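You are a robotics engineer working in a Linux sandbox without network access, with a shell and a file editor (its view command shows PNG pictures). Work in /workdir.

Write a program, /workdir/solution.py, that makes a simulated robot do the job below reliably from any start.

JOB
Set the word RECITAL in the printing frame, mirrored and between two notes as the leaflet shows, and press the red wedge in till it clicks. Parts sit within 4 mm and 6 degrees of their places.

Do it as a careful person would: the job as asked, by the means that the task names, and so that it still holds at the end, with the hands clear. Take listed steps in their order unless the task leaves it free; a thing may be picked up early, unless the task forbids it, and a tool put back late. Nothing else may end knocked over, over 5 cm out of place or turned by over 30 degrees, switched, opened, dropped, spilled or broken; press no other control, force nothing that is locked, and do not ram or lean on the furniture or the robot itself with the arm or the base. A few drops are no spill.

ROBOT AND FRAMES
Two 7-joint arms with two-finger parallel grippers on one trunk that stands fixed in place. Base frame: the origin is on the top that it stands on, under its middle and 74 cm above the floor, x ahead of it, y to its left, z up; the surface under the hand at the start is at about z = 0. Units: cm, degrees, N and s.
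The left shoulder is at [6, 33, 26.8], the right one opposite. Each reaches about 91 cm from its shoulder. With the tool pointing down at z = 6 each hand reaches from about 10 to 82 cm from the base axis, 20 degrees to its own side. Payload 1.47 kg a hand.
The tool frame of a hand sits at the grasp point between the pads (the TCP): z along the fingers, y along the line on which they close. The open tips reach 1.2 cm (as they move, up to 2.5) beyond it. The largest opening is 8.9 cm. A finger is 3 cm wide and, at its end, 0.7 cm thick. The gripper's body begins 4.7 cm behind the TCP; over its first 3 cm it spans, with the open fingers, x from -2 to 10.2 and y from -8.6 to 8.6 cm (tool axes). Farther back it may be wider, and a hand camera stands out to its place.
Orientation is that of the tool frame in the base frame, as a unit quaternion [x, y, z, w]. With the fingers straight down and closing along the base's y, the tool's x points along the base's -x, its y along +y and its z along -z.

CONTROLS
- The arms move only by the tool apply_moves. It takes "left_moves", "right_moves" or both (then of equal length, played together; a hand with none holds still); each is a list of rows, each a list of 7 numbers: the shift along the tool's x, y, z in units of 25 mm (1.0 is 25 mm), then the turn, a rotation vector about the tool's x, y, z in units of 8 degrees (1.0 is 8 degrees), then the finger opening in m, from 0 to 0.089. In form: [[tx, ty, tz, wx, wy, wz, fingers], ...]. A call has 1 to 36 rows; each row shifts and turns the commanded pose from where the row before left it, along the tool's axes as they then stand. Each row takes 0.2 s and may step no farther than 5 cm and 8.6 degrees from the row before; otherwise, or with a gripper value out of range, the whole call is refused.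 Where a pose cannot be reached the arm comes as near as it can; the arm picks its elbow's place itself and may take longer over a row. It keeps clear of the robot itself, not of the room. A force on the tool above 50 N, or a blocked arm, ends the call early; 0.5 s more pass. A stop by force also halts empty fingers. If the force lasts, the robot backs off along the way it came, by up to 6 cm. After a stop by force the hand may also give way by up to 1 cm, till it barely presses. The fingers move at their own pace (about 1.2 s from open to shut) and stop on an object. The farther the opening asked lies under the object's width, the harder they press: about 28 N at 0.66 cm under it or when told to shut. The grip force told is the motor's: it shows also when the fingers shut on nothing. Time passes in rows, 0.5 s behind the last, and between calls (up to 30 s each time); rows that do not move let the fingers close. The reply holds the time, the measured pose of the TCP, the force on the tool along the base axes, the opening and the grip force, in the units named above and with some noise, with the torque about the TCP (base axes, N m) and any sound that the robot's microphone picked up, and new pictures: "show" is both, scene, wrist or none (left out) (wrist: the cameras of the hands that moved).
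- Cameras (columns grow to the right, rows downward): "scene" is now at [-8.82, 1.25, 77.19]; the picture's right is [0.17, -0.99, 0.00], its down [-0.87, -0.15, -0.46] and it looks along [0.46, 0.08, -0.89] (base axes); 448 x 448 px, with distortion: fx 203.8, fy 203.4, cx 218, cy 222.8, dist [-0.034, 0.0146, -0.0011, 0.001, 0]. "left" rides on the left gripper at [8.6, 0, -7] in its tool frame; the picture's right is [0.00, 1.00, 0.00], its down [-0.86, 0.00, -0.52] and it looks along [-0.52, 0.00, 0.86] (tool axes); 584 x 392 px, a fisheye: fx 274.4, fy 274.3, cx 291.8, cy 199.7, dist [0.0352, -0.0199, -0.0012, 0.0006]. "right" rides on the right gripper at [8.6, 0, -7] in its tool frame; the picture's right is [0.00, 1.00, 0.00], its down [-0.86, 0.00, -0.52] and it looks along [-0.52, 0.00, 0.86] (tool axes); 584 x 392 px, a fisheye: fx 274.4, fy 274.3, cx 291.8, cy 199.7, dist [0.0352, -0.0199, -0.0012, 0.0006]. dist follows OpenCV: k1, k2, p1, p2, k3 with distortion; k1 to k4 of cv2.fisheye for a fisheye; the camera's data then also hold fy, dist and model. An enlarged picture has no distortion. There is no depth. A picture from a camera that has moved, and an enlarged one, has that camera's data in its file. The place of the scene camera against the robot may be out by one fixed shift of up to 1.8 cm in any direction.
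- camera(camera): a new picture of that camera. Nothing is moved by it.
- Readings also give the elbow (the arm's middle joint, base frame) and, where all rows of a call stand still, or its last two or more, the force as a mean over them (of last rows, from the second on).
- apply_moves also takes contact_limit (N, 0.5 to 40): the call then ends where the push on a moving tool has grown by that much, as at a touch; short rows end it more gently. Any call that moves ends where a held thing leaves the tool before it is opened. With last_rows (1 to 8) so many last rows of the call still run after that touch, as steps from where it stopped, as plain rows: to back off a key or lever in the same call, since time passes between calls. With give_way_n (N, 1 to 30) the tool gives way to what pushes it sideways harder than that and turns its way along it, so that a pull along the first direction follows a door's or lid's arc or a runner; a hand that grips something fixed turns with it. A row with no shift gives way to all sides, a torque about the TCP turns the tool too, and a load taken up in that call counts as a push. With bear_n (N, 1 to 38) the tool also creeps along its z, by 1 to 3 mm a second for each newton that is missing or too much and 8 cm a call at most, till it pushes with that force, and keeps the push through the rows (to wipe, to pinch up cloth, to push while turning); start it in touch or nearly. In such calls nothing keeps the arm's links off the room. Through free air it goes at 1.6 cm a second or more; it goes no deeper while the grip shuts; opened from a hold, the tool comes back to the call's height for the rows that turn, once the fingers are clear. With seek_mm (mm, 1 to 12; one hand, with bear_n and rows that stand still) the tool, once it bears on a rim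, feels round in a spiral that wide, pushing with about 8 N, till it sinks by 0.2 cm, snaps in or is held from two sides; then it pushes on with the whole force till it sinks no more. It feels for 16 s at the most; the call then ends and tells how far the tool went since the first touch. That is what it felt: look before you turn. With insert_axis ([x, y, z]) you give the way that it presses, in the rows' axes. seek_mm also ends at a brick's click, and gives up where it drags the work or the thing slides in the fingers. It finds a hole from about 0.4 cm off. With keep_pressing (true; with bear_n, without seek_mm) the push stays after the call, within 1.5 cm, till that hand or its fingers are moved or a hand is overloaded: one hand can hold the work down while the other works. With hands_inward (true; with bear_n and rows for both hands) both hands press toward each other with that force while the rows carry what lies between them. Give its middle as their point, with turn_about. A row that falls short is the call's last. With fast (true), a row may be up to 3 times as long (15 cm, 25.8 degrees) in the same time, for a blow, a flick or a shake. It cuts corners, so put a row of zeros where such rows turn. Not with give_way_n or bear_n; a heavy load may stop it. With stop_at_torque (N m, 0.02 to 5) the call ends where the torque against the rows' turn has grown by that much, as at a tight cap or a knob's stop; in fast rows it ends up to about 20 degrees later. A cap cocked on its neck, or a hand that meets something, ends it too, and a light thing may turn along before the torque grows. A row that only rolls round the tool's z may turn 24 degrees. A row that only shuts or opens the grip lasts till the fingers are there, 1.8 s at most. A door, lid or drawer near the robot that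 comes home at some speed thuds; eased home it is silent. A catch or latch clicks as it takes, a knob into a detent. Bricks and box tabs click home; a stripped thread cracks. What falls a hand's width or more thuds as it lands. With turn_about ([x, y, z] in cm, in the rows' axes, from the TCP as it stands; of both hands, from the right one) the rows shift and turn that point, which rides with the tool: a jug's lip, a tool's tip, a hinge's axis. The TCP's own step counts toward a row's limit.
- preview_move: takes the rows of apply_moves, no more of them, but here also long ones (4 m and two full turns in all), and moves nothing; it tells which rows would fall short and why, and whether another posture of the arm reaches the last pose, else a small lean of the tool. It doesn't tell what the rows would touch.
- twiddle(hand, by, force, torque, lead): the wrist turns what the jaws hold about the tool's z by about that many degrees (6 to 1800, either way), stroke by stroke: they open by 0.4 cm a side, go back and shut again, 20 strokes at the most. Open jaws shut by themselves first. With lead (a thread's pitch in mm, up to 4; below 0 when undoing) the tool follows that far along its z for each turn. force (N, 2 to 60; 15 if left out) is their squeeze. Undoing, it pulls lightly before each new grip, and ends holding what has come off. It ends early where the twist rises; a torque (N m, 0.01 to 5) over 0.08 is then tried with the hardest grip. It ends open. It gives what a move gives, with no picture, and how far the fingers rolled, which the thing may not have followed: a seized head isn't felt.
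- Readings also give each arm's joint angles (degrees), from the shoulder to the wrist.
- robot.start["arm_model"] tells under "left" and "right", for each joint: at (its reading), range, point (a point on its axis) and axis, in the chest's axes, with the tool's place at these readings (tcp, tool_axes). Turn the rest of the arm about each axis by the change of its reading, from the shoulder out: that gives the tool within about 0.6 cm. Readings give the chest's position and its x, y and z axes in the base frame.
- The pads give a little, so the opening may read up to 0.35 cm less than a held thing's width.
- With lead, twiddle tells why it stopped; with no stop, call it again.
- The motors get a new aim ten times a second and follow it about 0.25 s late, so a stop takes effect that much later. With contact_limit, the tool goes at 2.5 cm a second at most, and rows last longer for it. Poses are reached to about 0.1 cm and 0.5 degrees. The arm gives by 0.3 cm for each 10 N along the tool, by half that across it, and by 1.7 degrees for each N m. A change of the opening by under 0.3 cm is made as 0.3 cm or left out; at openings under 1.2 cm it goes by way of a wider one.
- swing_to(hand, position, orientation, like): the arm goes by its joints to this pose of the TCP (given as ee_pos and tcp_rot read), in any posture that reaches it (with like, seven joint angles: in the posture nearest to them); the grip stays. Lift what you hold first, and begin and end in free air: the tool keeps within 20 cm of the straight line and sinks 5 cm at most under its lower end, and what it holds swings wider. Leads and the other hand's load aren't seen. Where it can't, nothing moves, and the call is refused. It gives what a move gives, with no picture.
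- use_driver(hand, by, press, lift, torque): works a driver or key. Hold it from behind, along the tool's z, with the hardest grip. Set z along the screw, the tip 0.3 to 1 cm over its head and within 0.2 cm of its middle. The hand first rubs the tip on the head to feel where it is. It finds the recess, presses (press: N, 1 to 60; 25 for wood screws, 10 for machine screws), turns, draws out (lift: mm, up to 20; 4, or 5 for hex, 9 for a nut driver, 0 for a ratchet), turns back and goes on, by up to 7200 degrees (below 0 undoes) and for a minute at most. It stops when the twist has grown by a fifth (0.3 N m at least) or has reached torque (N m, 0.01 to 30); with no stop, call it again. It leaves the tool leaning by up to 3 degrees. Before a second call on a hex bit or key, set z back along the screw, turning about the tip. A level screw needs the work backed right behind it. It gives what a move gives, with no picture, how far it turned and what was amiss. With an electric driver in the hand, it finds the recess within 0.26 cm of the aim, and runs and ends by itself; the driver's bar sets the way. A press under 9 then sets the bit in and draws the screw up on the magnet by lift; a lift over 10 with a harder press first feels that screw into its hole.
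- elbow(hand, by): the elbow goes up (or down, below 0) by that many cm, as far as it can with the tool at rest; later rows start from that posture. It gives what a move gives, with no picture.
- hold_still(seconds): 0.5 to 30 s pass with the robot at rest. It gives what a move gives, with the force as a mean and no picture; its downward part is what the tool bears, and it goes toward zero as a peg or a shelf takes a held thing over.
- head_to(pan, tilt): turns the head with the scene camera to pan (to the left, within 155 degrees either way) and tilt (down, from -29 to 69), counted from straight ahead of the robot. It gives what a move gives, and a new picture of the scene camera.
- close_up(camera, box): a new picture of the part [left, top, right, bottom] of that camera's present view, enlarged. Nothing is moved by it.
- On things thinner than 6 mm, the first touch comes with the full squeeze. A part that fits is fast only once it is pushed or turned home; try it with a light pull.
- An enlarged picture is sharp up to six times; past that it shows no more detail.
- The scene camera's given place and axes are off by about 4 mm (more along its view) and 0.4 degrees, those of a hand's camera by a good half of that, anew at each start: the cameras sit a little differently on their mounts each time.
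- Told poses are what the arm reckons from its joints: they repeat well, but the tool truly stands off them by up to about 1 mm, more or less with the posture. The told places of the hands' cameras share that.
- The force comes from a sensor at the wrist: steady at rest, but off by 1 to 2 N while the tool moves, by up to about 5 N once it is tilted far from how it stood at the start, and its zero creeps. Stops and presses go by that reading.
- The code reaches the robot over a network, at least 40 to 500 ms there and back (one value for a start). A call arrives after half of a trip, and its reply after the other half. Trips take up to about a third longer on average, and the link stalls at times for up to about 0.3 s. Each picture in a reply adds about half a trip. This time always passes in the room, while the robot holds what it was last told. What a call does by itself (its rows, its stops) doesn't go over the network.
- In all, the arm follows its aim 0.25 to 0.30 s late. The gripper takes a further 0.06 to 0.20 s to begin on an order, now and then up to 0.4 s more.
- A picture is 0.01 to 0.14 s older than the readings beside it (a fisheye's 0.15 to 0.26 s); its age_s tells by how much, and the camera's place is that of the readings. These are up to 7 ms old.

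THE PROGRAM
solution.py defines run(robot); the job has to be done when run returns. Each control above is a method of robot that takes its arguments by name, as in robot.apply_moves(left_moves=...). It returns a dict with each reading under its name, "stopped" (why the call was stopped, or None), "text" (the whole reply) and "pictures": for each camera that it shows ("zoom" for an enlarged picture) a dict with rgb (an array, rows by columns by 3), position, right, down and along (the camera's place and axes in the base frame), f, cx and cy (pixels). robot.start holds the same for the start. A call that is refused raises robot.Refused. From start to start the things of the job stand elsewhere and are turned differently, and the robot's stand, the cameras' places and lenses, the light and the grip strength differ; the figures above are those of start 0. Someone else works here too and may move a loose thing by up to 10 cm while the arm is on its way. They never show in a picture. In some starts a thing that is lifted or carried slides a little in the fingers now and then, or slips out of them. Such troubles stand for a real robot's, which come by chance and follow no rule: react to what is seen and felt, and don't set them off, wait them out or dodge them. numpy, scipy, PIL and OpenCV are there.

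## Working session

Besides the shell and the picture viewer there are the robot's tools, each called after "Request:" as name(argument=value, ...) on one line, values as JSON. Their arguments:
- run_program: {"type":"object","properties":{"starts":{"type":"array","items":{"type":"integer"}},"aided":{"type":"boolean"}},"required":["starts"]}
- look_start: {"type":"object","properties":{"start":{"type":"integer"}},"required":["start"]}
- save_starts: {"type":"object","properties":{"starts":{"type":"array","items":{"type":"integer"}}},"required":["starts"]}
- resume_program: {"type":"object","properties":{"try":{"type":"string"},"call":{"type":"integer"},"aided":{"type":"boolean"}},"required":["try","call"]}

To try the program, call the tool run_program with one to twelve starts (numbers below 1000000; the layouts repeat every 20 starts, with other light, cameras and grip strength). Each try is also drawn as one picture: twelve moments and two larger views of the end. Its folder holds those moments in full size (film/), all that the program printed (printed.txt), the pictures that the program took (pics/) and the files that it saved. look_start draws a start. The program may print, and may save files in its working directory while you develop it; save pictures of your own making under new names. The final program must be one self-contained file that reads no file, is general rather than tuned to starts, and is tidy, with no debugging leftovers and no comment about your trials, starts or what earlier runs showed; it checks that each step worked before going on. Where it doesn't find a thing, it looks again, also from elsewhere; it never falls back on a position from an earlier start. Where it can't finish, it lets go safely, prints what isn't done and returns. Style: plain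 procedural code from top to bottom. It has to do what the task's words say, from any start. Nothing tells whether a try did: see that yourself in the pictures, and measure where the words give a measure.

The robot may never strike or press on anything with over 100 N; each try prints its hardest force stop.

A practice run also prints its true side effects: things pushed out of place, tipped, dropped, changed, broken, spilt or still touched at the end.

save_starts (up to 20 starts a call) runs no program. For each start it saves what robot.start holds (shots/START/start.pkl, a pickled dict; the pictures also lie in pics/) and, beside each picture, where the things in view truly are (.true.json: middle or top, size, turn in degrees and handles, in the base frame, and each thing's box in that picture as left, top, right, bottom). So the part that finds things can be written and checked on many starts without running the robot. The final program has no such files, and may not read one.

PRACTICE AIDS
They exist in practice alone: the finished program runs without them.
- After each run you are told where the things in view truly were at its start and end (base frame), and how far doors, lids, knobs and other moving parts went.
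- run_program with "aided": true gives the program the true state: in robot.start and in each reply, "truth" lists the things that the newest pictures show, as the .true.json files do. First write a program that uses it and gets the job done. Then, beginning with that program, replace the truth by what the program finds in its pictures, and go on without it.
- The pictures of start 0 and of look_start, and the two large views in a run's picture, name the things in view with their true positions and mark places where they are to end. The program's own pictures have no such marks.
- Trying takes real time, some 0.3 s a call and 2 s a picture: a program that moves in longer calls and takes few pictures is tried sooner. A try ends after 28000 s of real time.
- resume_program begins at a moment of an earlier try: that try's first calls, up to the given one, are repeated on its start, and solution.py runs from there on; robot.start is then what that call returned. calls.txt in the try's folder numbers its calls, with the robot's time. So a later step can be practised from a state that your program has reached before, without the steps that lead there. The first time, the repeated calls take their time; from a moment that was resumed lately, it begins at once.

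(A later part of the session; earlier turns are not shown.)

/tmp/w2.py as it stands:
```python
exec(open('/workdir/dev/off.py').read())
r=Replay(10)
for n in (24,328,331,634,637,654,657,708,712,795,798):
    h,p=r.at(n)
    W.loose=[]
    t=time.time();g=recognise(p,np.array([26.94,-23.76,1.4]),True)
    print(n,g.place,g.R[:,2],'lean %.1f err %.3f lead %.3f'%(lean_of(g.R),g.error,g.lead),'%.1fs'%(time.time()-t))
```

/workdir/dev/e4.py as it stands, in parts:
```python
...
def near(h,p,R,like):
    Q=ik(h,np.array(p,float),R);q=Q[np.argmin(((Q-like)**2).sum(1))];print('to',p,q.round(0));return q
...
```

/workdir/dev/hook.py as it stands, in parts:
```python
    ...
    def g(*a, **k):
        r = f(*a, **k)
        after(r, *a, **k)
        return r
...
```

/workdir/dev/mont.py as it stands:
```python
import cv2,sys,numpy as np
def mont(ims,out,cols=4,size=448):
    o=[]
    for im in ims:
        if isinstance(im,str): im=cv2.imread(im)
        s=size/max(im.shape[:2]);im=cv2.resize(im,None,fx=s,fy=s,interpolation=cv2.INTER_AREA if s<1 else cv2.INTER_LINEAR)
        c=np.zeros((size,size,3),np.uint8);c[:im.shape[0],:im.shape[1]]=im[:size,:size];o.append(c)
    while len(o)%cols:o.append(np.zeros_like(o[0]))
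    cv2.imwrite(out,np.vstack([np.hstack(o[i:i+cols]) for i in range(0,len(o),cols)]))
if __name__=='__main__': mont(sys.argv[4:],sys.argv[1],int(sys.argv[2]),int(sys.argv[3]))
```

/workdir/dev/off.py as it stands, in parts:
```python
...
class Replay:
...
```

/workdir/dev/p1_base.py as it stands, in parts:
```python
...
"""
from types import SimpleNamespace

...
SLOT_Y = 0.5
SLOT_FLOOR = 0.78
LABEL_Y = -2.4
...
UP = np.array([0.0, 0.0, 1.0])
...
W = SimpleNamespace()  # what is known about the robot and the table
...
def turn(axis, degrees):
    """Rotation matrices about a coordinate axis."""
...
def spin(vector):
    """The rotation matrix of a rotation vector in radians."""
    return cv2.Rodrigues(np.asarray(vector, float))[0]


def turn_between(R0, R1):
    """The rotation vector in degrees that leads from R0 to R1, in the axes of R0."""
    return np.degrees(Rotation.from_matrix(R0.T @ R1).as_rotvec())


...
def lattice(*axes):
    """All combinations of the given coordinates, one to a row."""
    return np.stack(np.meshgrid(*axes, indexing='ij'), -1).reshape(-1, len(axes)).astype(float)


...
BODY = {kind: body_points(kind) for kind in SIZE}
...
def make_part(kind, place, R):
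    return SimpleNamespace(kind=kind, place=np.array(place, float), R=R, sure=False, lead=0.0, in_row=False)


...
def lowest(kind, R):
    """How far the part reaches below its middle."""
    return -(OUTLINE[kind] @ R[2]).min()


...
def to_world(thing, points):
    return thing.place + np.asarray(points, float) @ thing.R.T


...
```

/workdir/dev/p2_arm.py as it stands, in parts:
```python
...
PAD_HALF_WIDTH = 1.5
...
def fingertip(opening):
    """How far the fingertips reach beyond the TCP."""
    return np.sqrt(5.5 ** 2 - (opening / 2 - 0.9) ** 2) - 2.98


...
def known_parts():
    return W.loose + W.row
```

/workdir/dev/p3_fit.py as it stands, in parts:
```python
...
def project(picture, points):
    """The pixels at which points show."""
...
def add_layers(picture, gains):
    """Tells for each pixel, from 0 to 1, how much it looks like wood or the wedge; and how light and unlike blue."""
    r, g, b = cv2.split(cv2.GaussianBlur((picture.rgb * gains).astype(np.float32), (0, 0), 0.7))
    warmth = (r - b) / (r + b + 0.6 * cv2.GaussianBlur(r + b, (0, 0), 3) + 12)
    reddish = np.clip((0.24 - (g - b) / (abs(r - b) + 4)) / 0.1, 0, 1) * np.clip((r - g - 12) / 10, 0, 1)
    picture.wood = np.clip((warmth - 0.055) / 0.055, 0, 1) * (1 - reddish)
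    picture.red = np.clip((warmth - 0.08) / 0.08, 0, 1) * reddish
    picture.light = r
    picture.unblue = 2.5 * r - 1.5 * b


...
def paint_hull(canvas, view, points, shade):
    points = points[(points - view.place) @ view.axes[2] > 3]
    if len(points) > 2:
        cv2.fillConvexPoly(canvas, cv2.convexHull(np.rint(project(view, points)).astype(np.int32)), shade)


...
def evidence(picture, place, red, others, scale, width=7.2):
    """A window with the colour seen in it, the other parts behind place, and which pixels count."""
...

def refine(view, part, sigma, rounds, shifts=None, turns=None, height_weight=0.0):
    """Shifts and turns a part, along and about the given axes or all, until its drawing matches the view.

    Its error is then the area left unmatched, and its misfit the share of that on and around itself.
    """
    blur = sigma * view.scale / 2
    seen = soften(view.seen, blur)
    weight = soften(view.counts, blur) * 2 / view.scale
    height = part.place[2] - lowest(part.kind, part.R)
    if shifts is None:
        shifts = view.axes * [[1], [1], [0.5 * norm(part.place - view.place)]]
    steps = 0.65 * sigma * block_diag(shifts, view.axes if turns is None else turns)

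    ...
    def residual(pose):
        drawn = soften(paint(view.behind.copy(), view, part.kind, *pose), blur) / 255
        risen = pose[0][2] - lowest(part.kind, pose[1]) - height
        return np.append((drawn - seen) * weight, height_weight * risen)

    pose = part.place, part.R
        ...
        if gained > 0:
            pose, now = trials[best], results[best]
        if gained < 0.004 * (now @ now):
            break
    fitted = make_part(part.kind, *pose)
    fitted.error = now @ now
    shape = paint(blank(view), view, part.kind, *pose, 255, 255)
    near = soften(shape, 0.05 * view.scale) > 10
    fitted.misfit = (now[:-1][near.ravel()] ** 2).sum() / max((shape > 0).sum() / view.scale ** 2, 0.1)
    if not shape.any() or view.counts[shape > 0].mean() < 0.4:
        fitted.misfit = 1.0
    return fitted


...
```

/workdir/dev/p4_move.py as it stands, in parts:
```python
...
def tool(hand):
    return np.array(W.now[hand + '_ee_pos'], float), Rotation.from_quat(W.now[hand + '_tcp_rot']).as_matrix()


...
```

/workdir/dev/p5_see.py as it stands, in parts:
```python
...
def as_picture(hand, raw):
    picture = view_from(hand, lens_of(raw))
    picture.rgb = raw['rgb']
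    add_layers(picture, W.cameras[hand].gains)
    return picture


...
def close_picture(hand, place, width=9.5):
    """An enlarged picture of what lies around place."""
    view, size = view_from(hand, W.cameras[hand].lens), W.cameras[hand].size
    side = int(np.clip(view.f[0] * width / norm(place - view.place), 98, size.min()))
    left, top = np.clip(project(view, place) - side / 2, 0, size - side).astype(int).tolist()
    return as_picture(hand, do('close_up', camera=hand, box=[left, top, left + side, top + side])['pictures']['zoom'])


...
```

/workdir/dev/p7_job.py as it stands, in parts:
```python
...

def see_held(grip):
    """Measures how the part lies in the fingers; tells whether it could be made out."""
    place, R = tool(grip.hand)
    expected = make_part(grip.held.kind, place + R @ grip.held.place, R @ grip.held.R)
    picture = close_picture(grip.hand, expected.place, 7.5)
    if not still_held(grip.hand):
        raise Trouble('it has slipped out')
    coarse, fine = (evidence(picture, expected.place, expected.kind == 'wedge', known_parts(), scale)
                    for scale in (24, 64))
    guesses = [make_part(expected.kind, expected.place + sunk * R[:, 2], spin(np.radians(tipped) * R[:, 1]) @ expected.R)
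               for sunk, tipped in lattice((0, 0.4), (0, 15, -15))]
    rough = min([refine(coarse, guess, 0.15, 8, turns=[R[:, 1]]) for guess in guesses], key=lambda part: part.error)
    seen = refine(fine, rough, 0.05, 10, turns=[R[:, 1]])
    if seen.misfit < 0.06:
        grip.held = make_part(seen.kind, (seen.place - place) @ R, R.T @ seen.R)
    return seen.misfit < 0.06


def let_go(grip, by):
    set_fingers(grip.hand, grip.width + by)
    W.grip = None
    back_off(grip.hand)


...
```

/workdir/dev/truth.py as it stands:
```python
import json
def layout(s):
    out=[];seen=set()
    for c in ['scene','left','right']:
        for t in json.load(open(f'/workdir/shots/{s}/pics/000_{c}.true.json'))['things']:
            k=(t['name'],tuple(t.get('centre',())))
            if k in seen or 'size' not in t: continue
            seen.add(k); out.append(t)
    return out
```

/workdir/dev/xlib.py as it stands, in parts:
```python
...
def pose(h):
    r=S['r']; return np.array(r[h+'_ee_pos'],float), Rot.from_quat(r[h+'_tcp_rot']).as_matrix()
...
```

```bash
cd /workdir; cut -c1-215 runs/011_start0/printed.txt | head -70; wc -l runs/011_start0/printed.txt
```

```text
[332 589] examine r [ 26.8  -23.92   1.8 ] d26 -> wedge [ 27.22 -23.73   1.4 ] yaw -178.2 rest 1 lean 0.0 misfit 0.000 lead 0.01 TRUE [26.9, -23.8, 1.4] yaw -179.0 tilt 90
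[332 589] plan wedge ('left', 'rest1', 'cost 6.6 tilt 0', array([62., 33.,  9., 91., -6., 56., 75.]))
[340 606] examine l [ 27.22 -23.73   1.4 ] d10 -> wedge [ 26.85 -23.82   1.4 ] yaw 1.2 rest 1 lean 0.0 misfit 0.001 lead 0.08 TRUE [26.9, -23.8, 1.4] yaw -179.0 tilt 90
[340 606] plan wedge ('right', 'rest0', 'cost 6.0 tilt -25', array([  5., -14.,  11., 152.,  10.,  67.,   9.]))
[346 617] examine r [ 26.85 -23.82   1.4 ] d10 -> wedge [ 26.84 -23.81   1.4 ] yaw 1.6 rest 1 lean 0.0 misfit 0.000 lead 0.13 TRUE [26.9, -23.8, 1.4] yaw -179.0 tilt 90
[346 617] plan wedge ('right', 'rest0', 'cost 5.4 tilt -25', array([  7., -14.,  11., 152.,   9.,  67.,   9.]))
[355 636] held True [ 0.15 -0.03  2.91] [ -0.   -16.47  -0.  ] planned [0.04 0.   2.55] width 3.20 wedge [ 31.79 -18.57   8.35] yaw 119.7 rest 0 lean 16.5 misfit -1.000 lead 0.00 TRUE [32.0, -18.9, 8.5] yaw -60.0 ti
[361 648] plan wedge ('left', 'set', 'cost 8.5 tilt 0', array([51., 29., 15., 99., -9., 54.,  9.]))
[368 660] examine l [ 32.   -18.92   2.3 ] d9 -> wedge [ 31.26 -17.17   1.4 ] yaw 118.6 rest 2 lean 0.0 misfit 0.001 lead 0.01 TRUE [31.3, -17.2, 1.4] yaw 35.0 tilt 90
[368 660] plan wedge ('right', 'rest0', 'cost 7.7 tilt -25', array([ 55., -15.,  -6., 155., -31.,  54., -48.]))
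[375 673] examine r [ 31.26 -17.17   1.4 ] d10 -> wedge [ 31.36 -17.32   1.4 ] yaw 119.0 rest 1 lean 0.0 misfit 0.000 lead 0.10 TRUE [31.3, -17.2, 1.4] yaw 35.0 tilt 90
[375 673] plan wedge ('right', 'rest0', 'cost 7.0 tilt -35', array([ 58.,  -9.,  -3., 151., -37.,  61., -39.]))
[384 692] held True [ 0.31 -0.03  2.99] [ -0.   -14.77   0.  ] planned [0.18 0.   2.73] width 3.20 wedge [ 31.84 -18.67   8.43] yaw 119.8 rest 0 lean 14.6 misfit -1.000 lead 0.00 TRUE [32.0, -18.9, 8.6] yaw -60.0 ti
[390 703] plan wedge ('left', 'set', 'cost 8.5 tilt 0', array([51., 29., 15., 99., -9., 54.,  9.]))
[396 715] examine l [ 32.   -18.92   2.3 ] d9 -> wedge [ 32.19 -19.24   2.3 ] yaw 119.3 rest 5 lean 0.0 misfit 0.003 lead 0.00 TRUE [32.4, -19.5, 2.3] yaw -60.0 tilt 0
[396 715] plan wedge ('left', 'rest5', 'cost 4.8 tilt 0', array([ 50.,  30.,  16.,  98., -10.,  54.,   9.]))
[405 736] held True [-0.12  0.02  3.08] [ 0.   24.11 -0.  ] planned [-0.    0.    2.28] width 3.20 wedge [35.86 15.07  8.11] yaw 149.9 rest 5 lean 24.4 misfit -1.000 lead 0.00 TRUE [36.2, 14.9, 8.9] yaw -30.0 tilt 0
[411 749] plan wedge ('right', 'rest5', 'cost 6.1 tilt 0', array([ 46.,  26.,  14., 103.,  -8.,  52., -87.]))
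[418 763] examine r [36.   15.08  1.7 ] d9 -> wedge [33.59 16.45  0.8 ] yaw 162.5 rest 2 lean 0.0 misfit 0.006 lead 0.09 TRUE [33.5, 16.5, 0.8] yaw -19.0 tilt 90
[418 763] plan wedge ('right', 'rest0', 'cost 7.0 tilt -25', array([ 62.,  26.,   9., 105., -37.,  54., -69.]))
[421 767] examine r [33.59 16.45  0.8 ] d10 -> wedge [33.61 16.42  0.8 ] yaw 162.0 rest 1 lean 0.0 misfit 0.001 lead 0.17 TRUE [33.5, 16.5, 0.8] yaw -19.0 tilt 90
[421 767] plan wedge ('right', 'rest0', 'cost 6.7 tilt -25', array([ 63.,  26.,   8., 105., -36.,  54., -69.]))
[432 790] held True [ 0.07 -0.03  2.97] [  0.   -16.66  -0.  ] planned [0.04 0.   2.55] width 3.20 wedge [ 31.81 -18.6    8.3 ] yaw 120.1 rest 0 lean 16.6 misfit -1.000 lead 0.00 TRUE [32.0, -18.9, 8.4] yaw -60.0 ti
[438 801] plan wedge ('left', 'set', 'cost 8.5 tilt 0', array([51., 29., 15., 99., -9., 54.,  9.]))
[445 814] examine l [ 32.   -18.92   2.3 ] d9 -> wedge [ 32.31 -19.28   2.3 ] yaw -60.3 rest 5 lean 0.0 misfit 0.003 lead 0.01 TRUE [32.5, -19.6, 2.3] yaw -60.0 tilt 0
[445 814] plan wedge ('left', 'rest5', 'cost 4.8 tilt 0', array([50., 30., 15., 97., -9., 54.,  9.]))
[454 836] held True [-0.06  0.02  2.99] [  0.   -24.17   0.  ] planned [0.   0.   2.28] width 3.20 wedge [35.96 15.08  8.2 ] yaw -30.3 rest 5 lean 24.1 misfit -1.000 lead 0.00 TRUE [36.3, 14.9, 8.9] yaw -30.0 tilt 0
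[460 848] plan wedge ('right', 'rest5', 'cost 6.1 tilt 0', array([ 46.,  26.,  14., 103.,  -8.,  52., -87.]))
[467 864] examine r [36.   15.08  1.7 ] d10 -> wedge [35.12 15.93  0.8 ] yaw 149.0 rest 1 lean 0.0 misfit 0.002 lead 0.10 TRUE [35.0, 16.0, 0.8] yaw -32.0 tilt 90
[467 864] plan wedge ('right', 'rest0', 'cost 7.0 tilt -25', array([ 58.,  30.,  13.,  98., -35.,  63., -60.]))
[478 888] held True [ 0.06 -0.03  2.92] [  0.   -16.29   0.  ] planned [0.04 0.   2.55] width 3.20 wedge [ 31.82 -18.62   8.29] yaw 119.8 rest 0 lean 16.2 misfit -1.000 lead 0.00 TRUE [32.0, -18.9, 8.4] yaw -60.0 ti
[484 899] plan wedge ('left', 'set', 'cost 8.5 tilt 0', array([51., 29., 15., 99., -9., 54.,  9.]))
[491 913] examine l [ 32.   -18.92   2.3 ] d9 -> wedge [ 31.27 -17.26   1.4 ] yaw 118.9 rest 1 lean 0.0 misfit 0.001 lead 0.01 TRUE [31.3, -17.3, 1.4] yaw 34.0 tilt 90
[491 913] plan wedge ('right', 'rest0', 'cost 7.9 tilt -35', array([ 57.,  -9.,  -1., 151., -36.,  61., -39.]))
[498 925] examine r [ 31.27 -17.26   1.4 ] d9 -> wedge [ 31.36 -17.43   1.4 ] yaw 119.3 rest 1 lean 0.0 misfit 0.000 lead 0.09 TRUE [31.3, -17.3, 1.4] yaw 34.0 tilt 90
[498 925] plan wedge ('right', 'rest0', 'cost 7.0 tilt -35', array([ 59.,  -9.,  -4., 151., -37.,  61., -39.]))
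[507 944] held True [ 0.42 -0.02  3.25] [  0.   -18.46   0.  ] planned [0.18 0.   2.73] width 3.20 wedge [ 31.74 -18.44   8.41] yaw 120.0 rest 0 lean 18.4 misfit -1.000 lead 0.00 TRUE [32.0, -18.8, 8.6] yaw -60.0 ti
[513 955] plan wedge ('left', 'set', 'cost 8.5 tilt 0', array([51., 29., 15., 99., -9., 54.,  9.]))
[519 966] examine l [ 32.   -18.92   2.3 ] d9 -> wedge [ 31.21 -17.47   1.4 ] yaw 120.2 rest 1 lean 0.0 misfit 0.001 lead 0.01 TRUE [31.3, -17.5, 1.4] yaw 31.0 tilt 90
[519 966] plan wedge ('right', 'rest0', 'cost 8.0 tilt -35', array([ 39., -10.,  16., 152., -34.,  58., -42.]))
[525 976] examine r [ 31.21 -17.47   1.4 ] d9 -> wedge [ 31.35 -17.64   1.4 ] yaw 120.7 rest 1 lean 0.0 misfit 0.000 lead 0.09 TRUE [31.3, -17.5, 1.4] yaw 31.0 tilt 90
[525 976] plan wedge ('right', 'rest0', 'cost 6.9 tilt -35', array([ 42., -10.,  13., 153., -35.,  58., -42.]))
[534 994] held True [ 0.27 -0.02  2.99] [  0.  -14.3  -0. ] planned [0.18 0.   2.73] width 3.20 wedge [ 31.82 -18.74   8.46] yaw 120.1 rest 0 lean 14.2 misfit -1.000 lead 0.00 TRUE [32.0, -19.0, 8.7] yaw -60.0 tilt 
[540 1005] plan wedge ('left', 'set', 'cost 8.5 tilt 0', array([51., 29., 15., 99., -9., 54.,  9.]))
[546 1016] examine l [ 32.   -18.92   2.3 ] d9 -> wedge [ 32.34 -19.39   2.3 ] yaw -60.5 rest 0 lean 0.0 misfit 0.002 lead 0.01 TRUE [32.4, -19.5, 2.3] yaw -60.0 tilt 0
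[546 1016] plan wedge ('left', 'set', 'cost 7.4 tilt 0', array([ 50.,  30.,  16.,  97., -10.,  54.,   9.]))
[554 1031] frame (array([22.37,  5.11]), '-110.64', 173, 'med 0.015 in 0.89')  TRUE [22.4, 5.3, 0.8] yaw -110.0 tilt 0
[555 1031] held True [-0.19  0.02  3.4 ] [ 0.   -0.79 -0.  ] planned [ 0.   -0.    3.18] width 3.20 wedge [19.65 -3.4   7.84] yaw -109.9 rest 0 lean 0.9 misfit -1.000 lead 0.00 TRUE [19.6, -3.6, 8.0] yaw -110.0 tilt
[559 1037]   stopped apply_moves stopped in row 7 (left hand): the force on the tool changed by as much [19.45, -4.14, 6.47] [-0.8, 0.7, -0.6]
[560 1041] lowered 0 None z 11.23 [-0.7, 0.5, -1.6]
[561 1041] frame (array([22.41,  5.17]), '-110.68', 172, 'med 0.013 in 0.88')  TRUE [22.4, 5.3, 0.8] yaw -110.0 tilt 0
[562 1041] held True [-0.2   0.02  3.4 ] [ 0.   -0.64 -0.  ] planned [ 0.   -0.    3.18] width 3.20 wedge [19.47 -3.92  7.83] yaw -110.5 rest 0 lean 0.2 misfit -1.000 lead 0.00 TRUE [19.4, -4.2, 8.0] yaw -110.0 tilt
[566 1047]   stopped apply_moves stopped in row 8 (left hand): the force on the tool changed by as much [19.5, -4.02, 6.16] [-0.7, 1.0, -0.7]
[566 1049] lowered 0 [ 0.03 -0.   -0.05] z 6.16 [-0.7, 1.0, -0.7]
[569 1052] frame (array([22.42,  5.26]), '-110.65', 222, 'med 0.011 in 0.99')  TRUE [22.4, 5.3, 0.8] yaw -110.0 tilt 0
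[570 1052] in slot (array([-0.02, -0.  ,  0.12]), array([ 0.45,  1.58, -1.02])) wedge [19.59 -3.64  2.6 ] yaw -111.7 rest 0 lean 1.6 misfit 0.002 lead 0.00 TRUE [19.6, -3.8, 2.5] yaw -111.0 tilt 0
[573 1057]   stopped apply_moves stopped in row 17 (left hand): the force on the tool changed by as muc [19.56, -3.83, 6.7] [-0.7, 0.8, -0.4]
touch [ 0.01 -0.07  0.07]
0 [ 0.02 -0.11  0.05] [-1.2, 1.2, 3.1] None
1 [ 0.06 -0.13  0.03] [-1.6, 2.6, 7.9] None
2 [ 0.08 -0.15  0.02] [-2.1, 4.3, 12.7] None
3 [ 0.13 -0.18  0.03] [-2.4, 4.7, 16.5] None
[578 1068]   text: heard: snap
4 [ 0.05 -0.12 -0.07] [-3.9, 8.3, 20.4] None
5 [ 0.05 -0.13 -0.07] [-4.9, 10.9, 26.0] None
6 [ 0.06 -0.14 -0.07] [-5.4, 11.3, 30.1] None
7 [ 0.06 -0.14 -0.08] [-6.1, 13.5, 35.0] None
8 [ 0.06 -0.14 -0.08] [-6.4, 14.7, 37.6] None
9 [ 0.06 -0.14 -0.08] [-7.0, 16.9, 42.5] None
[584 1077]   stopped apply_moves stopped in row 2 (left hand): the force on the tool passed its limit a [19.59, -3.88, 6.58] [-1.7, 2.6, 2.1]
75 runs/011_start0/printed.txt
```

```bash
cd /workdir; grep held runs/011_start0/printed.txt | cut -c190-260; cat >> dev/off.py <<'E'
class Resumed(Replay):
    def at(self,n):
        e=self.log[n];vars(W).update(pickle.loads(e['state']));W.now=e['now']
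        hand=e['args']['camera']
        fs=sorted([x for x in glob.glob(self.dir+'/pics/*.json') if 'true' not in x and '/000_' not in x],key=lambda x:int(x.split('/')[-1].split('_')[0]))
        f=fs[len(fs)-len(self.log)+sorted(self.log).index(n)]
        raw=json.load(open(f));raw['rgb']=cv2.imread(f[:-4]+'png')[:,:,::-1].copy()
        raw=raw if 'position' in raw else {**raw,**raw.get('camera',{})}
        return hand,as_picture(hand,raw)
E
cat > /tmp/w1.py <<'E'
exec(open('/workdir/dev/off.py').read())
r=Resumed(11)
ims=[]
for n in (355,384,405,555,396,588):
    h,p=r.at(n)
    im=p.rgb[:,:,::-1].copy()
    if W.grip:
        pl,R=tool(h);g=W.grip.held
        e=make_part('wedge',pl+R@g.place,R@g.R)
        for q in project(p,to_world(e,BODY['wedge'])): cv2.circle(im,tuple(np.rint(q).astype(int).tolist()),2,(255,255,0),-1)
    ims.append(cv2.resize(im,(448,448)))
cv2.imwrite('/workdir/v/w1.png',np.vstack([np.hstack(ims[:3]),np.hstack(ims[3:])]))
E
python3 /tmp/w1.py
```

```text
, -18.9, 8.5] yaw -60.0 tilt 0
, -18.9, 8.6] yaw -60.0 tilt 0
4.9, 8.9] yaw -30.0 tilt 0
, -18.9, 8.4] yaw -60.0 tilt 0
4.9, 8.9] yaw -30.0 tilt 0
, -18.9, 8.4] yaw -60.0 tilt 0
, -18.8, 8.6] yaw -60.0 tilt 1
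19.0, 8.7] yaw -60.0 tilt 0
-3.6, 8.0] yaw -110.0 tilt 0
-4.2, 8.0] yaw -110.0 tilt 1
```

View /workdir/v/w1.png

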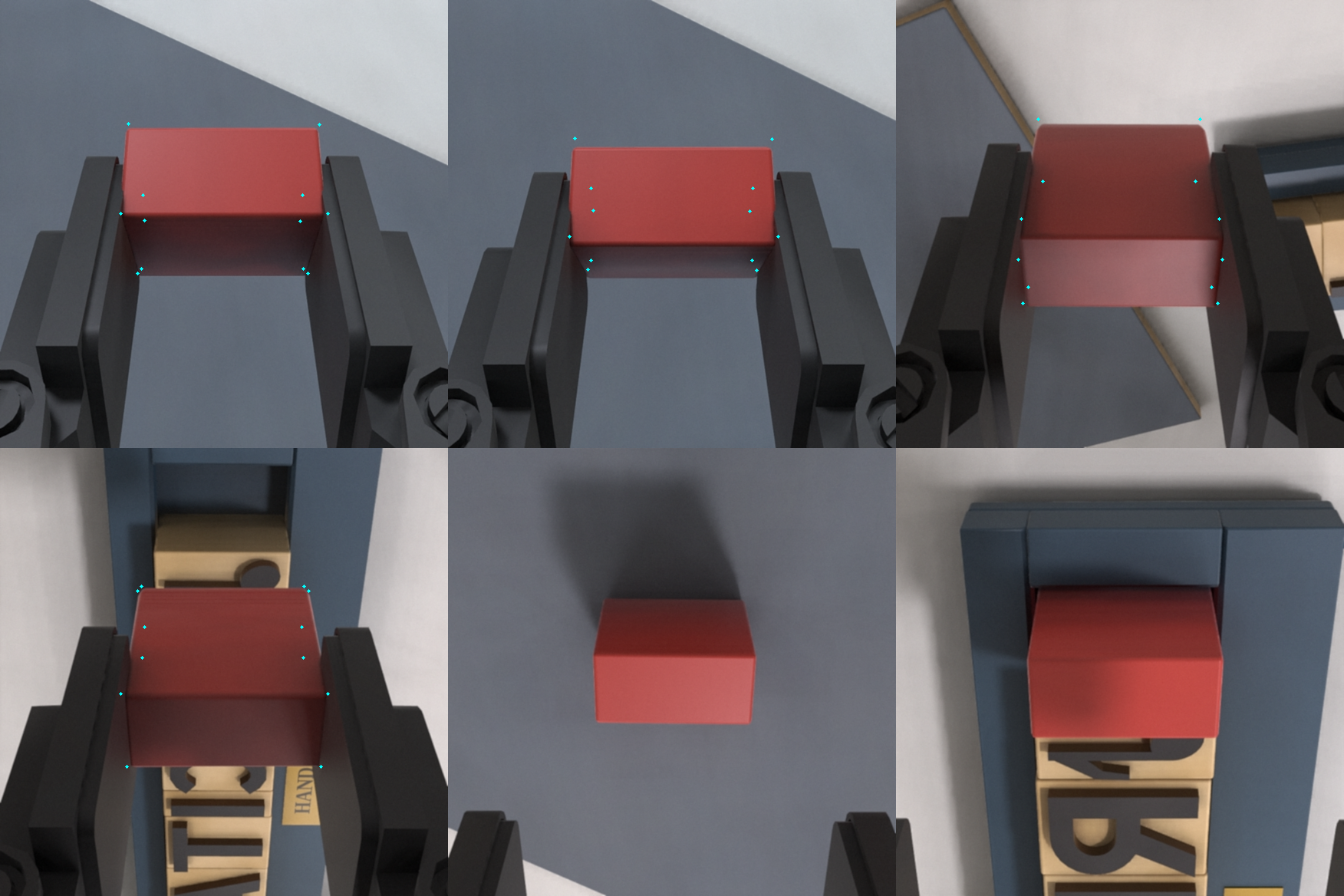

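```bash
cd /workdir; python3 - <<'E'
p='dev/p1_base.py';s=open(p).read()
s=s.replace("SLOT_FLOOR = 0.78","SLOT_FLOOR = 0.73")
open(p,'w').write(s)
p='dev/p3_fit.py';s=open(p).read()
s=s.replace('''def refine(view, part, sigma, rounds, shifts=None, turns=None, height_weight=0.0):
    """Shifts and turns a part, along and about the given axes or all, until its drawing matches the view.

    Its error is then the area left unmatched, and its misfit the share of that on and around itself.
''','''def refine(view, part, sigma, rounds, shifts=None, turns=None, height_weight=0.0, anchor=None):
    """Shifts and turns a part, along and about the given axes or all, until its drawing matches the view.

    Where the view leaves it open, the part keeps its height, or stays near the pose of an anchor.
    Its error is then the area left unmatched, and its misfit the share of that on and around itself.
''')
s=s.replace('''        risen = pose[0][2] - lowest(part.kind, pose[1]) - height
        return np.append((drawn - seen) * weight, height_weight * risen)
''','''        pulls = [height_weight * (pose[0][2] - lowest(part.kind, pose[1]) - height)]
        if anchor:
            pulls = np.append(0.4 * (pose[0] - anchor.place), 0.8 * (pose[1] - anchor.R))
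        return np.append((drawn - seen) * weight, pulls)
''')
s=s.replace("(now[:-1][near.ravel()] ** 2)","(now[:near.size][near.ravel()] ** 2)")
open(p,'w').write(s)
p='dev/p7_job.py';s=open(p).read()
a=s.index('def see_held');b=s.index('def let_go')
s=s[:a]+'''def fit_held(picture, grip):
    """The held part as a picture shows it."""
    place, R = tool(grip.hand)
    expected = make_part(grip.held.kind, place + R @ grip.held.place, R @ grip.held.R)
    coarse, fine = (evidence(picture, expected.place, expected.kind == 'wedge', known_parts(), scale)
                    for scale in (24, 64))
    finger = lattice((-PAD_HALF_WIDTH, PAD_HALF_WIDTH), grip.width / 2 + np.array([-0.1, 1]), (-1, fingertip(grip.width)))
    for view, side in itertools.product((coarse, fine), (1, -1)):
        paint_hull(view.counts, view, place + finger * [1, side, 1] @ R.T, 0)
    guesses = [make_part(expected.kind, expected.place - sunk * UP, spin(np.radians(tipped) * R[:, 1]) @ expected.R)
               for sunk, tipped in lattice((0, 0.5), (0, 15, -15))]
    rough = min([refine(coarse, guess, 0.15, 8, turns=[R[:, 1]], anchor=expected) for guess in guesses],
                key=lambda part: part.error)
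    return refine(fine, rough, 0.05, 10, turns=[R[:, 1]], anchor=expected)


def see_held(grip):
    """Measures how the part lies in the fingers; tells whether it could be made out."""
    place, R = tool(grip.hand)
    seen = fit_held(close_picture(grip.hand, place + R @ grip.held.place, 7.5), grip)
    if seen.misfit < 0.06:
        grip.held = make_part(seen.kind, (seen.place - place) @ R, R.T @ seen.R)
    return seen.misfit < 0.06


'''+s[b:]
open(p,'w').write(s)
p='dev/p1_base.py';s=open(p).read()
s=s.replace("from types import","import itertools\nfrom types import")
open(p,'w').write(s)
E
cat > /tmp/h1.py <<'E'
exec(open('/workdir/dev/off.py').read())
for r,ns in ((Resumed(11),(355,384,405,432,454,478,507,534,555)),(Replay(10),(63,85,122,172,197,221,242,265,292,314))):
  for n in ns:
    h,p=r.at(n);g=W.grip;pl,R=tool(h)
    out=[]
    for dz,dt in ((0,0),(-0.5,0),(0,12)):
        g2=SimpleNamespace(**vars(g));g2.held=make_part(g.held.kind,g.held.place-dz*R[2],turn(1,dt)@g.held.R)
        s=fit_held(p,g2)
        out.append('%s %5.1f m%.3f'%((s.place-pl)@R-g.held.place,turn_between(g.held.R.T,(R.T@s.R).T)[1]*-1,s.misfit))
    print(n,g.held.kind,' | '.join(out))
E
python3 /tmp/h1.py
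```

```text
355 wedge [ 0.08 -0.03  0.35]  14.8 m0.014 | [ 0.3  -0.03  0.09]  16.5 m0.016 | [ 0.14 -0.03  0.31]  16.2 m0.013
384 wedge [ 0.02 -0.03  0.27]  12.0 m0.001 | [ 0.14 -0.03  0.16]  12.2 m0.005 | [ 0.07 -0.02  0.24]  12.7 m0.002
405 wedge [0.2  0.02 0.36] -23.2 m0.022 | [0.34 0.02 0.15] -23.3 m0.026 | [0.04 0.03 0.45] -19.7 m0.035
432 wedge [ 0.05 -0.03  0.37]  15.6 m0.013 | [ 0.28 -0.03  0.09]  17.0 m0.015 | [ 0.1  -0.03  0.3 ]  16.0 m0.013
454 wedge [0.1  0.02 0.41] -20.9 m0.030 | [0.32 0.02 0.12] -21.9 m0.033 | [0.12 0.02 0.3 ] -20.2 m0.039
478 wedge [ 0.02 -0.03  0.34]  14.8 m0.014 | [ 0.26 -0.03  0.06]  16.3 m0.015 | [ 0.13 -0.04  0.24]  16.1 m0.012
507 wedge [ 0.1  -0.03  0.43]  12.5 m0.002 | [ 0.31 -0.02  0.25]  14.5 m0.009 | [ 0.19 -0.02  0.37]  13.6 m0.004
534 wedge [-0.01 -0.02  0.29]  11.9 m0.001 | [ 0.16 -0.02  0.08]  11.6 m0.007 | [ 0.14 -0.03  0.19]  13.6 m0.003
555 wedge [-0.07  0.01  0.09]  -0.8 m0.010 | [ 0.08  0.01 -0.07]  -2.5 m0.011 | [-0.18  0.01  0.2 ]   1.5 m0.010
63 note [-0.01  0.03 -0.07]   0.8 m0.001 | [ 0.04  0.03 -0.14]   0.7 m0.001 | [-0.03  0.03 -0.04]   2.1 m0.001
85 L [ 0.01  0.02 -0.09]   1.2 m0.000 | [ 0.09  0.02 -0.2 ]  -0.0 m0.001 | [-0.07  0.01  0.03]   5.4 m0.002
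122 A [ 0.1   0.03 -0.06]  -0.7 m0.004 | [ 0.13  0.03 -0.1 ]  -0.9 m0.003 | [ 0.09  0.03 -0.05]  -0.3 m0.004
172 T [ 0.03 -0.01 -0.03]   1.4 m0.001 | [ 0.09 -0.03 -0.1 ]   0.9 m0.002 | [ 0.03 -0.01 -0.02]   2.1 m0.002
197 I [-0.03  0.02 -0.05]   0.0 m0.001 | [ 0.18  0.04 -0.26]  -1.3 m0.001 | [-0.08  0.02  0.04]   2.5 m0.002
221 C [ 0.06 -0.01 -0.17]   0.7 m0.005 | [ 0.09 -0.01 -0.21]   0.7 m0.005 | [ 0.08 -0.01 -0.17]   1.6 m0.006
242 C [ 0.    0.01 -0.1 ]   0.2 m0.003 | [ 0.1   0.01 -0.21]  -0.1 m0.004 | [ 0.    0.01 -0.1 ]   0.4 m0.004
265 E [ 0.    0.02 -0.14]   0.5 m0.000 | [ 0.08  0.02 -0.22]   0.0 m0.001 | [-0.02  0.02 -0.09]   1.8 m0.001
292 R [ 0.1  -0.02  0.02]   0.6 m0.002 | [ 0.14 -0.03 -0.05]   0.2 m0.002 | [ 0.06 -0.02  0.07]   1.4 m0.002
314 note [-0.07 -0.02 -0.04]   1.5 m0.001 | [ 0.01 -0.02 -0.15]   1.0 m0.002 | [-0.1  -0.01  0.  ]   2.2 m0.001
```

```bash
cd /workdir; cat > /tmp/w1.py <<'E'
exec(open('/workdir/dev/off.py').read())
r=Resumed(11)
ims=[]
for n in (355,384,405,555):
    h,p=r.at(n)
    ims.append(np.vstack([cv2.resize(p.rgb[:,:,::-1],(336,336)),cv2.resize(np.dstack([p.red*255]*3).astype(np.uint8),(336,336))]))
    print(n,W.cameras[h].gains,[ (p.rgb[y-2:y+3,214:234].mean((0,1))*W.cameras[h].gains).round() for y in (110,170,230,250,268,295,330)])
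cv2.imwrite('/workdir/v/w1.png',np.hstack(ims))
E
python3 /tmp/w1.py
```

```text
355 [1.02 1.   0.98] [array([103., 109., 120.]), array([181.,  91.,  91.]), array([179.,  89.,  88.]), array([178.,  86.,  86.]), array([177.,  84.,  83.]), array([65., 33., 34.]), array([63., 44., 47.])]
384 [1.02 1.   0.98] [array([100., 106., 117.]), array([101., 106., 117.]), array([172.,  75.,  73.]), array([171.,  74.,  72.]), array([169.,  72.,  70.]), array([167.,  69.,  67.]), array([68., 49., 54.])]
405 [0.98 1.01 1.01] [array([198., 197., 197.]), array([113.,  66.,  64.]), array([108.,  52.,  49.]), array([104.,  50.,  46.]), array([103.,  48.,  45.]), array([105.,  47.,  43.]), array([125.,  84.,  86.])]
555 [0.98 1.01 1.01] [array([69., 59., 42.]), array([122., 103.,  77.]), array([123.,  56.,  52.]), array([120.,  52.,  48.]), array([111.,  49.,  46.]), array([108.,  47.,  44.]), array([69., 38., 38.])]
```

View /workdir/v/w1.png

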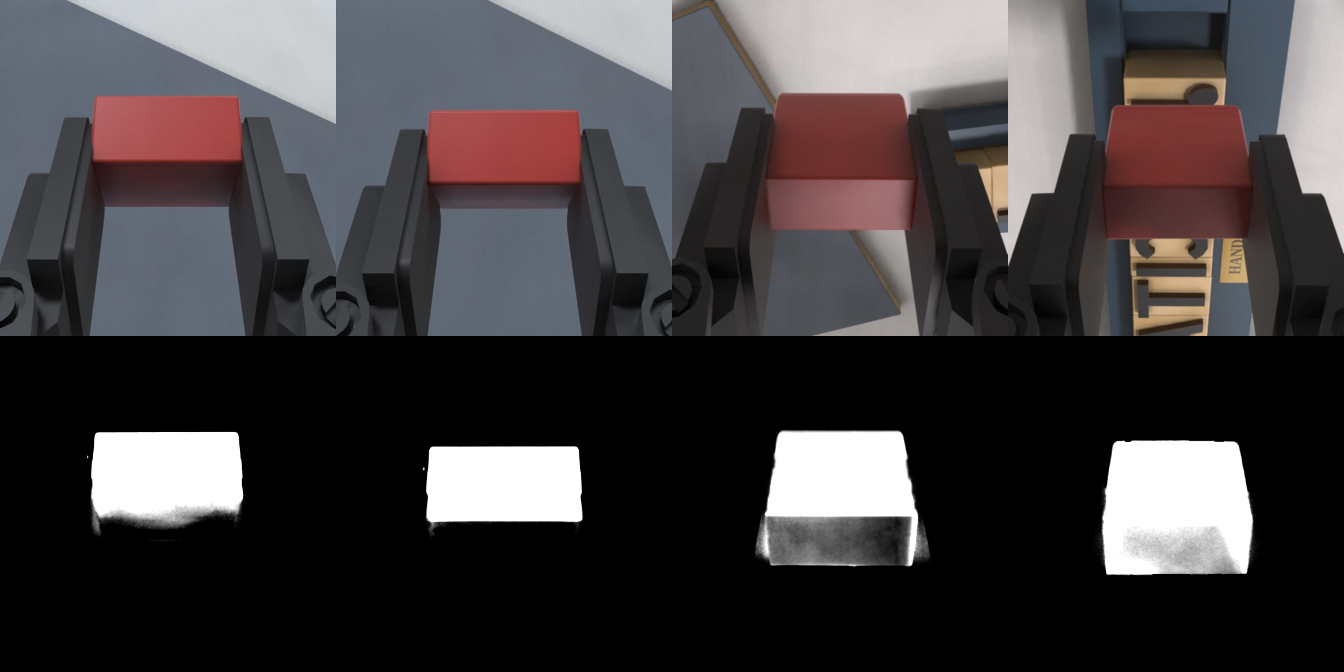

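```bash
cd /workdir; python3 - <<'E'
p='dev/p3_fit.py';s=open(p).read()
a=s.index("    warmth = (r - b)");b=s.index("    picture.light = r")
s=s[:a]+'''    brightness = r + b + 0.6 * cv2.GaussianBlur(r + b, (0, 0), 3) + 12
    picture.red = np.clip((np.minimum(r - 2 * g + b, 2 * (r - b)) / brightness - 0.055) / 0.05, 0, 1)
    picture.wood = np.clip(((r - b) / brightness - 0.055) / 0.055, 0, 1) * np.clip((g - b) / (abs(r - b) + 4) * 10 - 1.4, 0, 1)
'''+s[b:]
open(p,'w').write(s)
E
cat > /tmp/w1.py <<'E'
exec(open('/workdir/dev/off.py').read())
r=Resumed(11)
ims=[]
for n in (355,384,405,555,332,588):
    h,p=r.at(n)
    ims.append(np.vstack([cv2.resize(p.rgb[:,:,::-1],(240,240)),cv2.resize(np.dstack([p.wood*0,p.wood*200,p.red*255]).astype(np.uint8),(240,240))]))
cv2.imwrite('/workdir/v/w1.png',np.hstack(ims))
E
python3 /tmp/w1.py; python3 /tmp/h1.py; python3 /tmp/w2.py
```

```text
355 wedge [-0.03 -0.03 -0.02]   0.7 m0.006 | [ 0.16 -0.03 -0.23]   2.7 m0.006 | [ 0.05 -0.03 -0.09]   2.2 m0.006
384 wedge [ 0.01 -0.03  0.09]   7.5 m0.004 | [ 0.25 -0.03 -0.2 ]   8.6 m0.005 | [ 0.08 -0.02  0.02]   8.3 m0.004
405 wedge [-0.07  0.02 -0.06]  -1.9 m0.000 | [ 0.13  0.02 -0.26]  -4.0 m0.000 | [-0.16  0.02  0.04]  -0.2 m0.001
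432 wedge [-0.07 -0.03 -0.01]   0.9 m0.003 | [ 0.13 -0.03 -0.23]   2.9 m0.005 | [-0.   -0.03 -0.09]   1.8 m0.004
454 wedge [-0.05  0.02 -0.07]  -1.8 m0.000 | [ 0.12  0.01 -0.26]  -4.3 m0.000 | [-0.15  0.02  0.03]  -0.1 m0.001
478 wedge [-0.08 -0.03 -0.05]   0.4 m0.005 | [ 0.12 -0.03 -0.27]   2.4 m0.005 | [-0.01 -0.03 -0.13]   1.9 m0.005
507 wedge [ 0.11 -0.02  0.22]   8.1 m0.007 | [ 0.31 -0.03 -0.02]   9.5 m0.008 | [ 0.16 -0.03  0.19]   9.0 m0.006
534 wedge [ 0.01 -0.02  0.08]   7.5 m0.004 | [ 0.25 -0.03 -0.21]   8.7 m0.005 | [ 0.07 -0.03  0.03]   8.2 m0.004
555 wedge [-0.03  0.01  0.02]  -0.4 m0.001 | [ 0.1   0.01 -0.12]  -1.9 m0.001 | [-0.15  0.01  0.15]   2.6 m0.001
63 note [-0.03  0.03 -0.05]   1.1 m0.001 | [ 0.04  0.03 -0.14]   0.5 m0.001 | [-0.04  0.03 -0.02]   2.0 m0.001
85 L [ 0.01  0.02 -0.09]   1.3 m0.000 | [ 0.09  0.02 -0.2 ]   0.1 m0.001 | [-0.03  0.02 -0.02]   4.2 m0.001
122 A [ 0.07  0.04 -0.04]  -1.1 m0.004 | [ 0.15  0.03 -0.12]  -0.8 m0.004 | [ 0.09  0.03 -0.05]  -0.4 m0.004
172 T [ 0.03 -0.02 -0.03]   1.3 m0.001 | [ 0.09 -0.03 -0.1 ]   1.1 m0.002 | [ 0.02 -0.01 -0.01]   2.0 m0.001
197 I [-0.03  0.02 -0.05]  -0.0 m0.001 | [ 0.17  0.04 -0.26]  -1.6 m0.001 | [-0.09  0.02  0.06]   3.3 m0.003
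221 C [ 0.06 -0.01 -0.16]   0.7 m0.007 | [ 0.09 -0.02 -0.2 ]   0.9 m0.006 | [ 0.09 -0.01 -0.19]   1.4 m0.007
242 C [ 0.    0.02 -0.1 ]   0.1 m0.003 | [ 0.1   0.01 -0.2 ]  -0.1 m0.003 | [-0.01  0.02 -0.06]   1.7 m0.004
265 E [ 0.    0.02 -0.12]   0.7 m0.000 | [ 0.07  0.02 -0.22]  -0.0 m0.001 | [-0.02  0.02 -0.08]   2.1 m0.001
292 R [ 0.09 -0.02  0.03]   0.7 m0.002 | [ 0.13 -0.03 -0.04]   0.3 m0.002 | [ 0.07 -0.02  0.07]   1.6 m0.002
314 note [-0.09 -0.01 -0.02]   1.2 m0.001 | [-0.   -0.02 -0.13]   0.9 m0.002 | [-0.09 -0.01 -0.  ]   2.3 m0.001
24 [ 26.92 -23.6    1.4 ] [1.   0.02 0.  ] lean 0.0 err 0.099 lead 0.100 0.3s
328 [ 26.85 -23.84   1.4 ] [1.   0.03 0.  ] lean 0.0 err 0.024 lead 0.017 0.2s
331 [ 26.94 -23.74   1.4 ] [1.   0.04 0.  ] lean 0.0 err 0.012 lead 0.132 0.2s
634 [ 26.93 -23.76   1.4 ] [1.   0.04 0.  ] lean 0.0 err 0.012 lead 0.132 0.2s
637 [ 26.85 -23.79   1.4 ] [1.   0.03 0.  ] lean 0.0 err 0.017 lead 0.034 0.2s
654 [ 26.8  -23.82   1.4 ] [1.   0.03 0.  ] lean 0.0 err 0.020 lead 0.020 0.2s
657 [ 26.88 -23.92   1.4 ] [1.   0.03 0.  ] lean 0.0 err 0.018 lead 0.114 0.2s
708 [ 26.92 -23.9    1.4 ] [1.   0.02 0.  ] lean 0.0 err 0.008 lead 0.009 0.2s
712 [ 26.82 -23.82   1.4 ] [1.   0.03 0.  ] lean 0.0 err 0.025 lead 0.015 0.2s
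795 [ 26.95 -23.75   1.4 ] [1.   0.04 0.  ] lean 0.0 err 0.011 lead 0.135 0.2s
798 [ 26.82 -23.8    1.4 ] [1.   0.03 0.  ] lean 0.0 err 0.022 lead 0.017 0.2s
```

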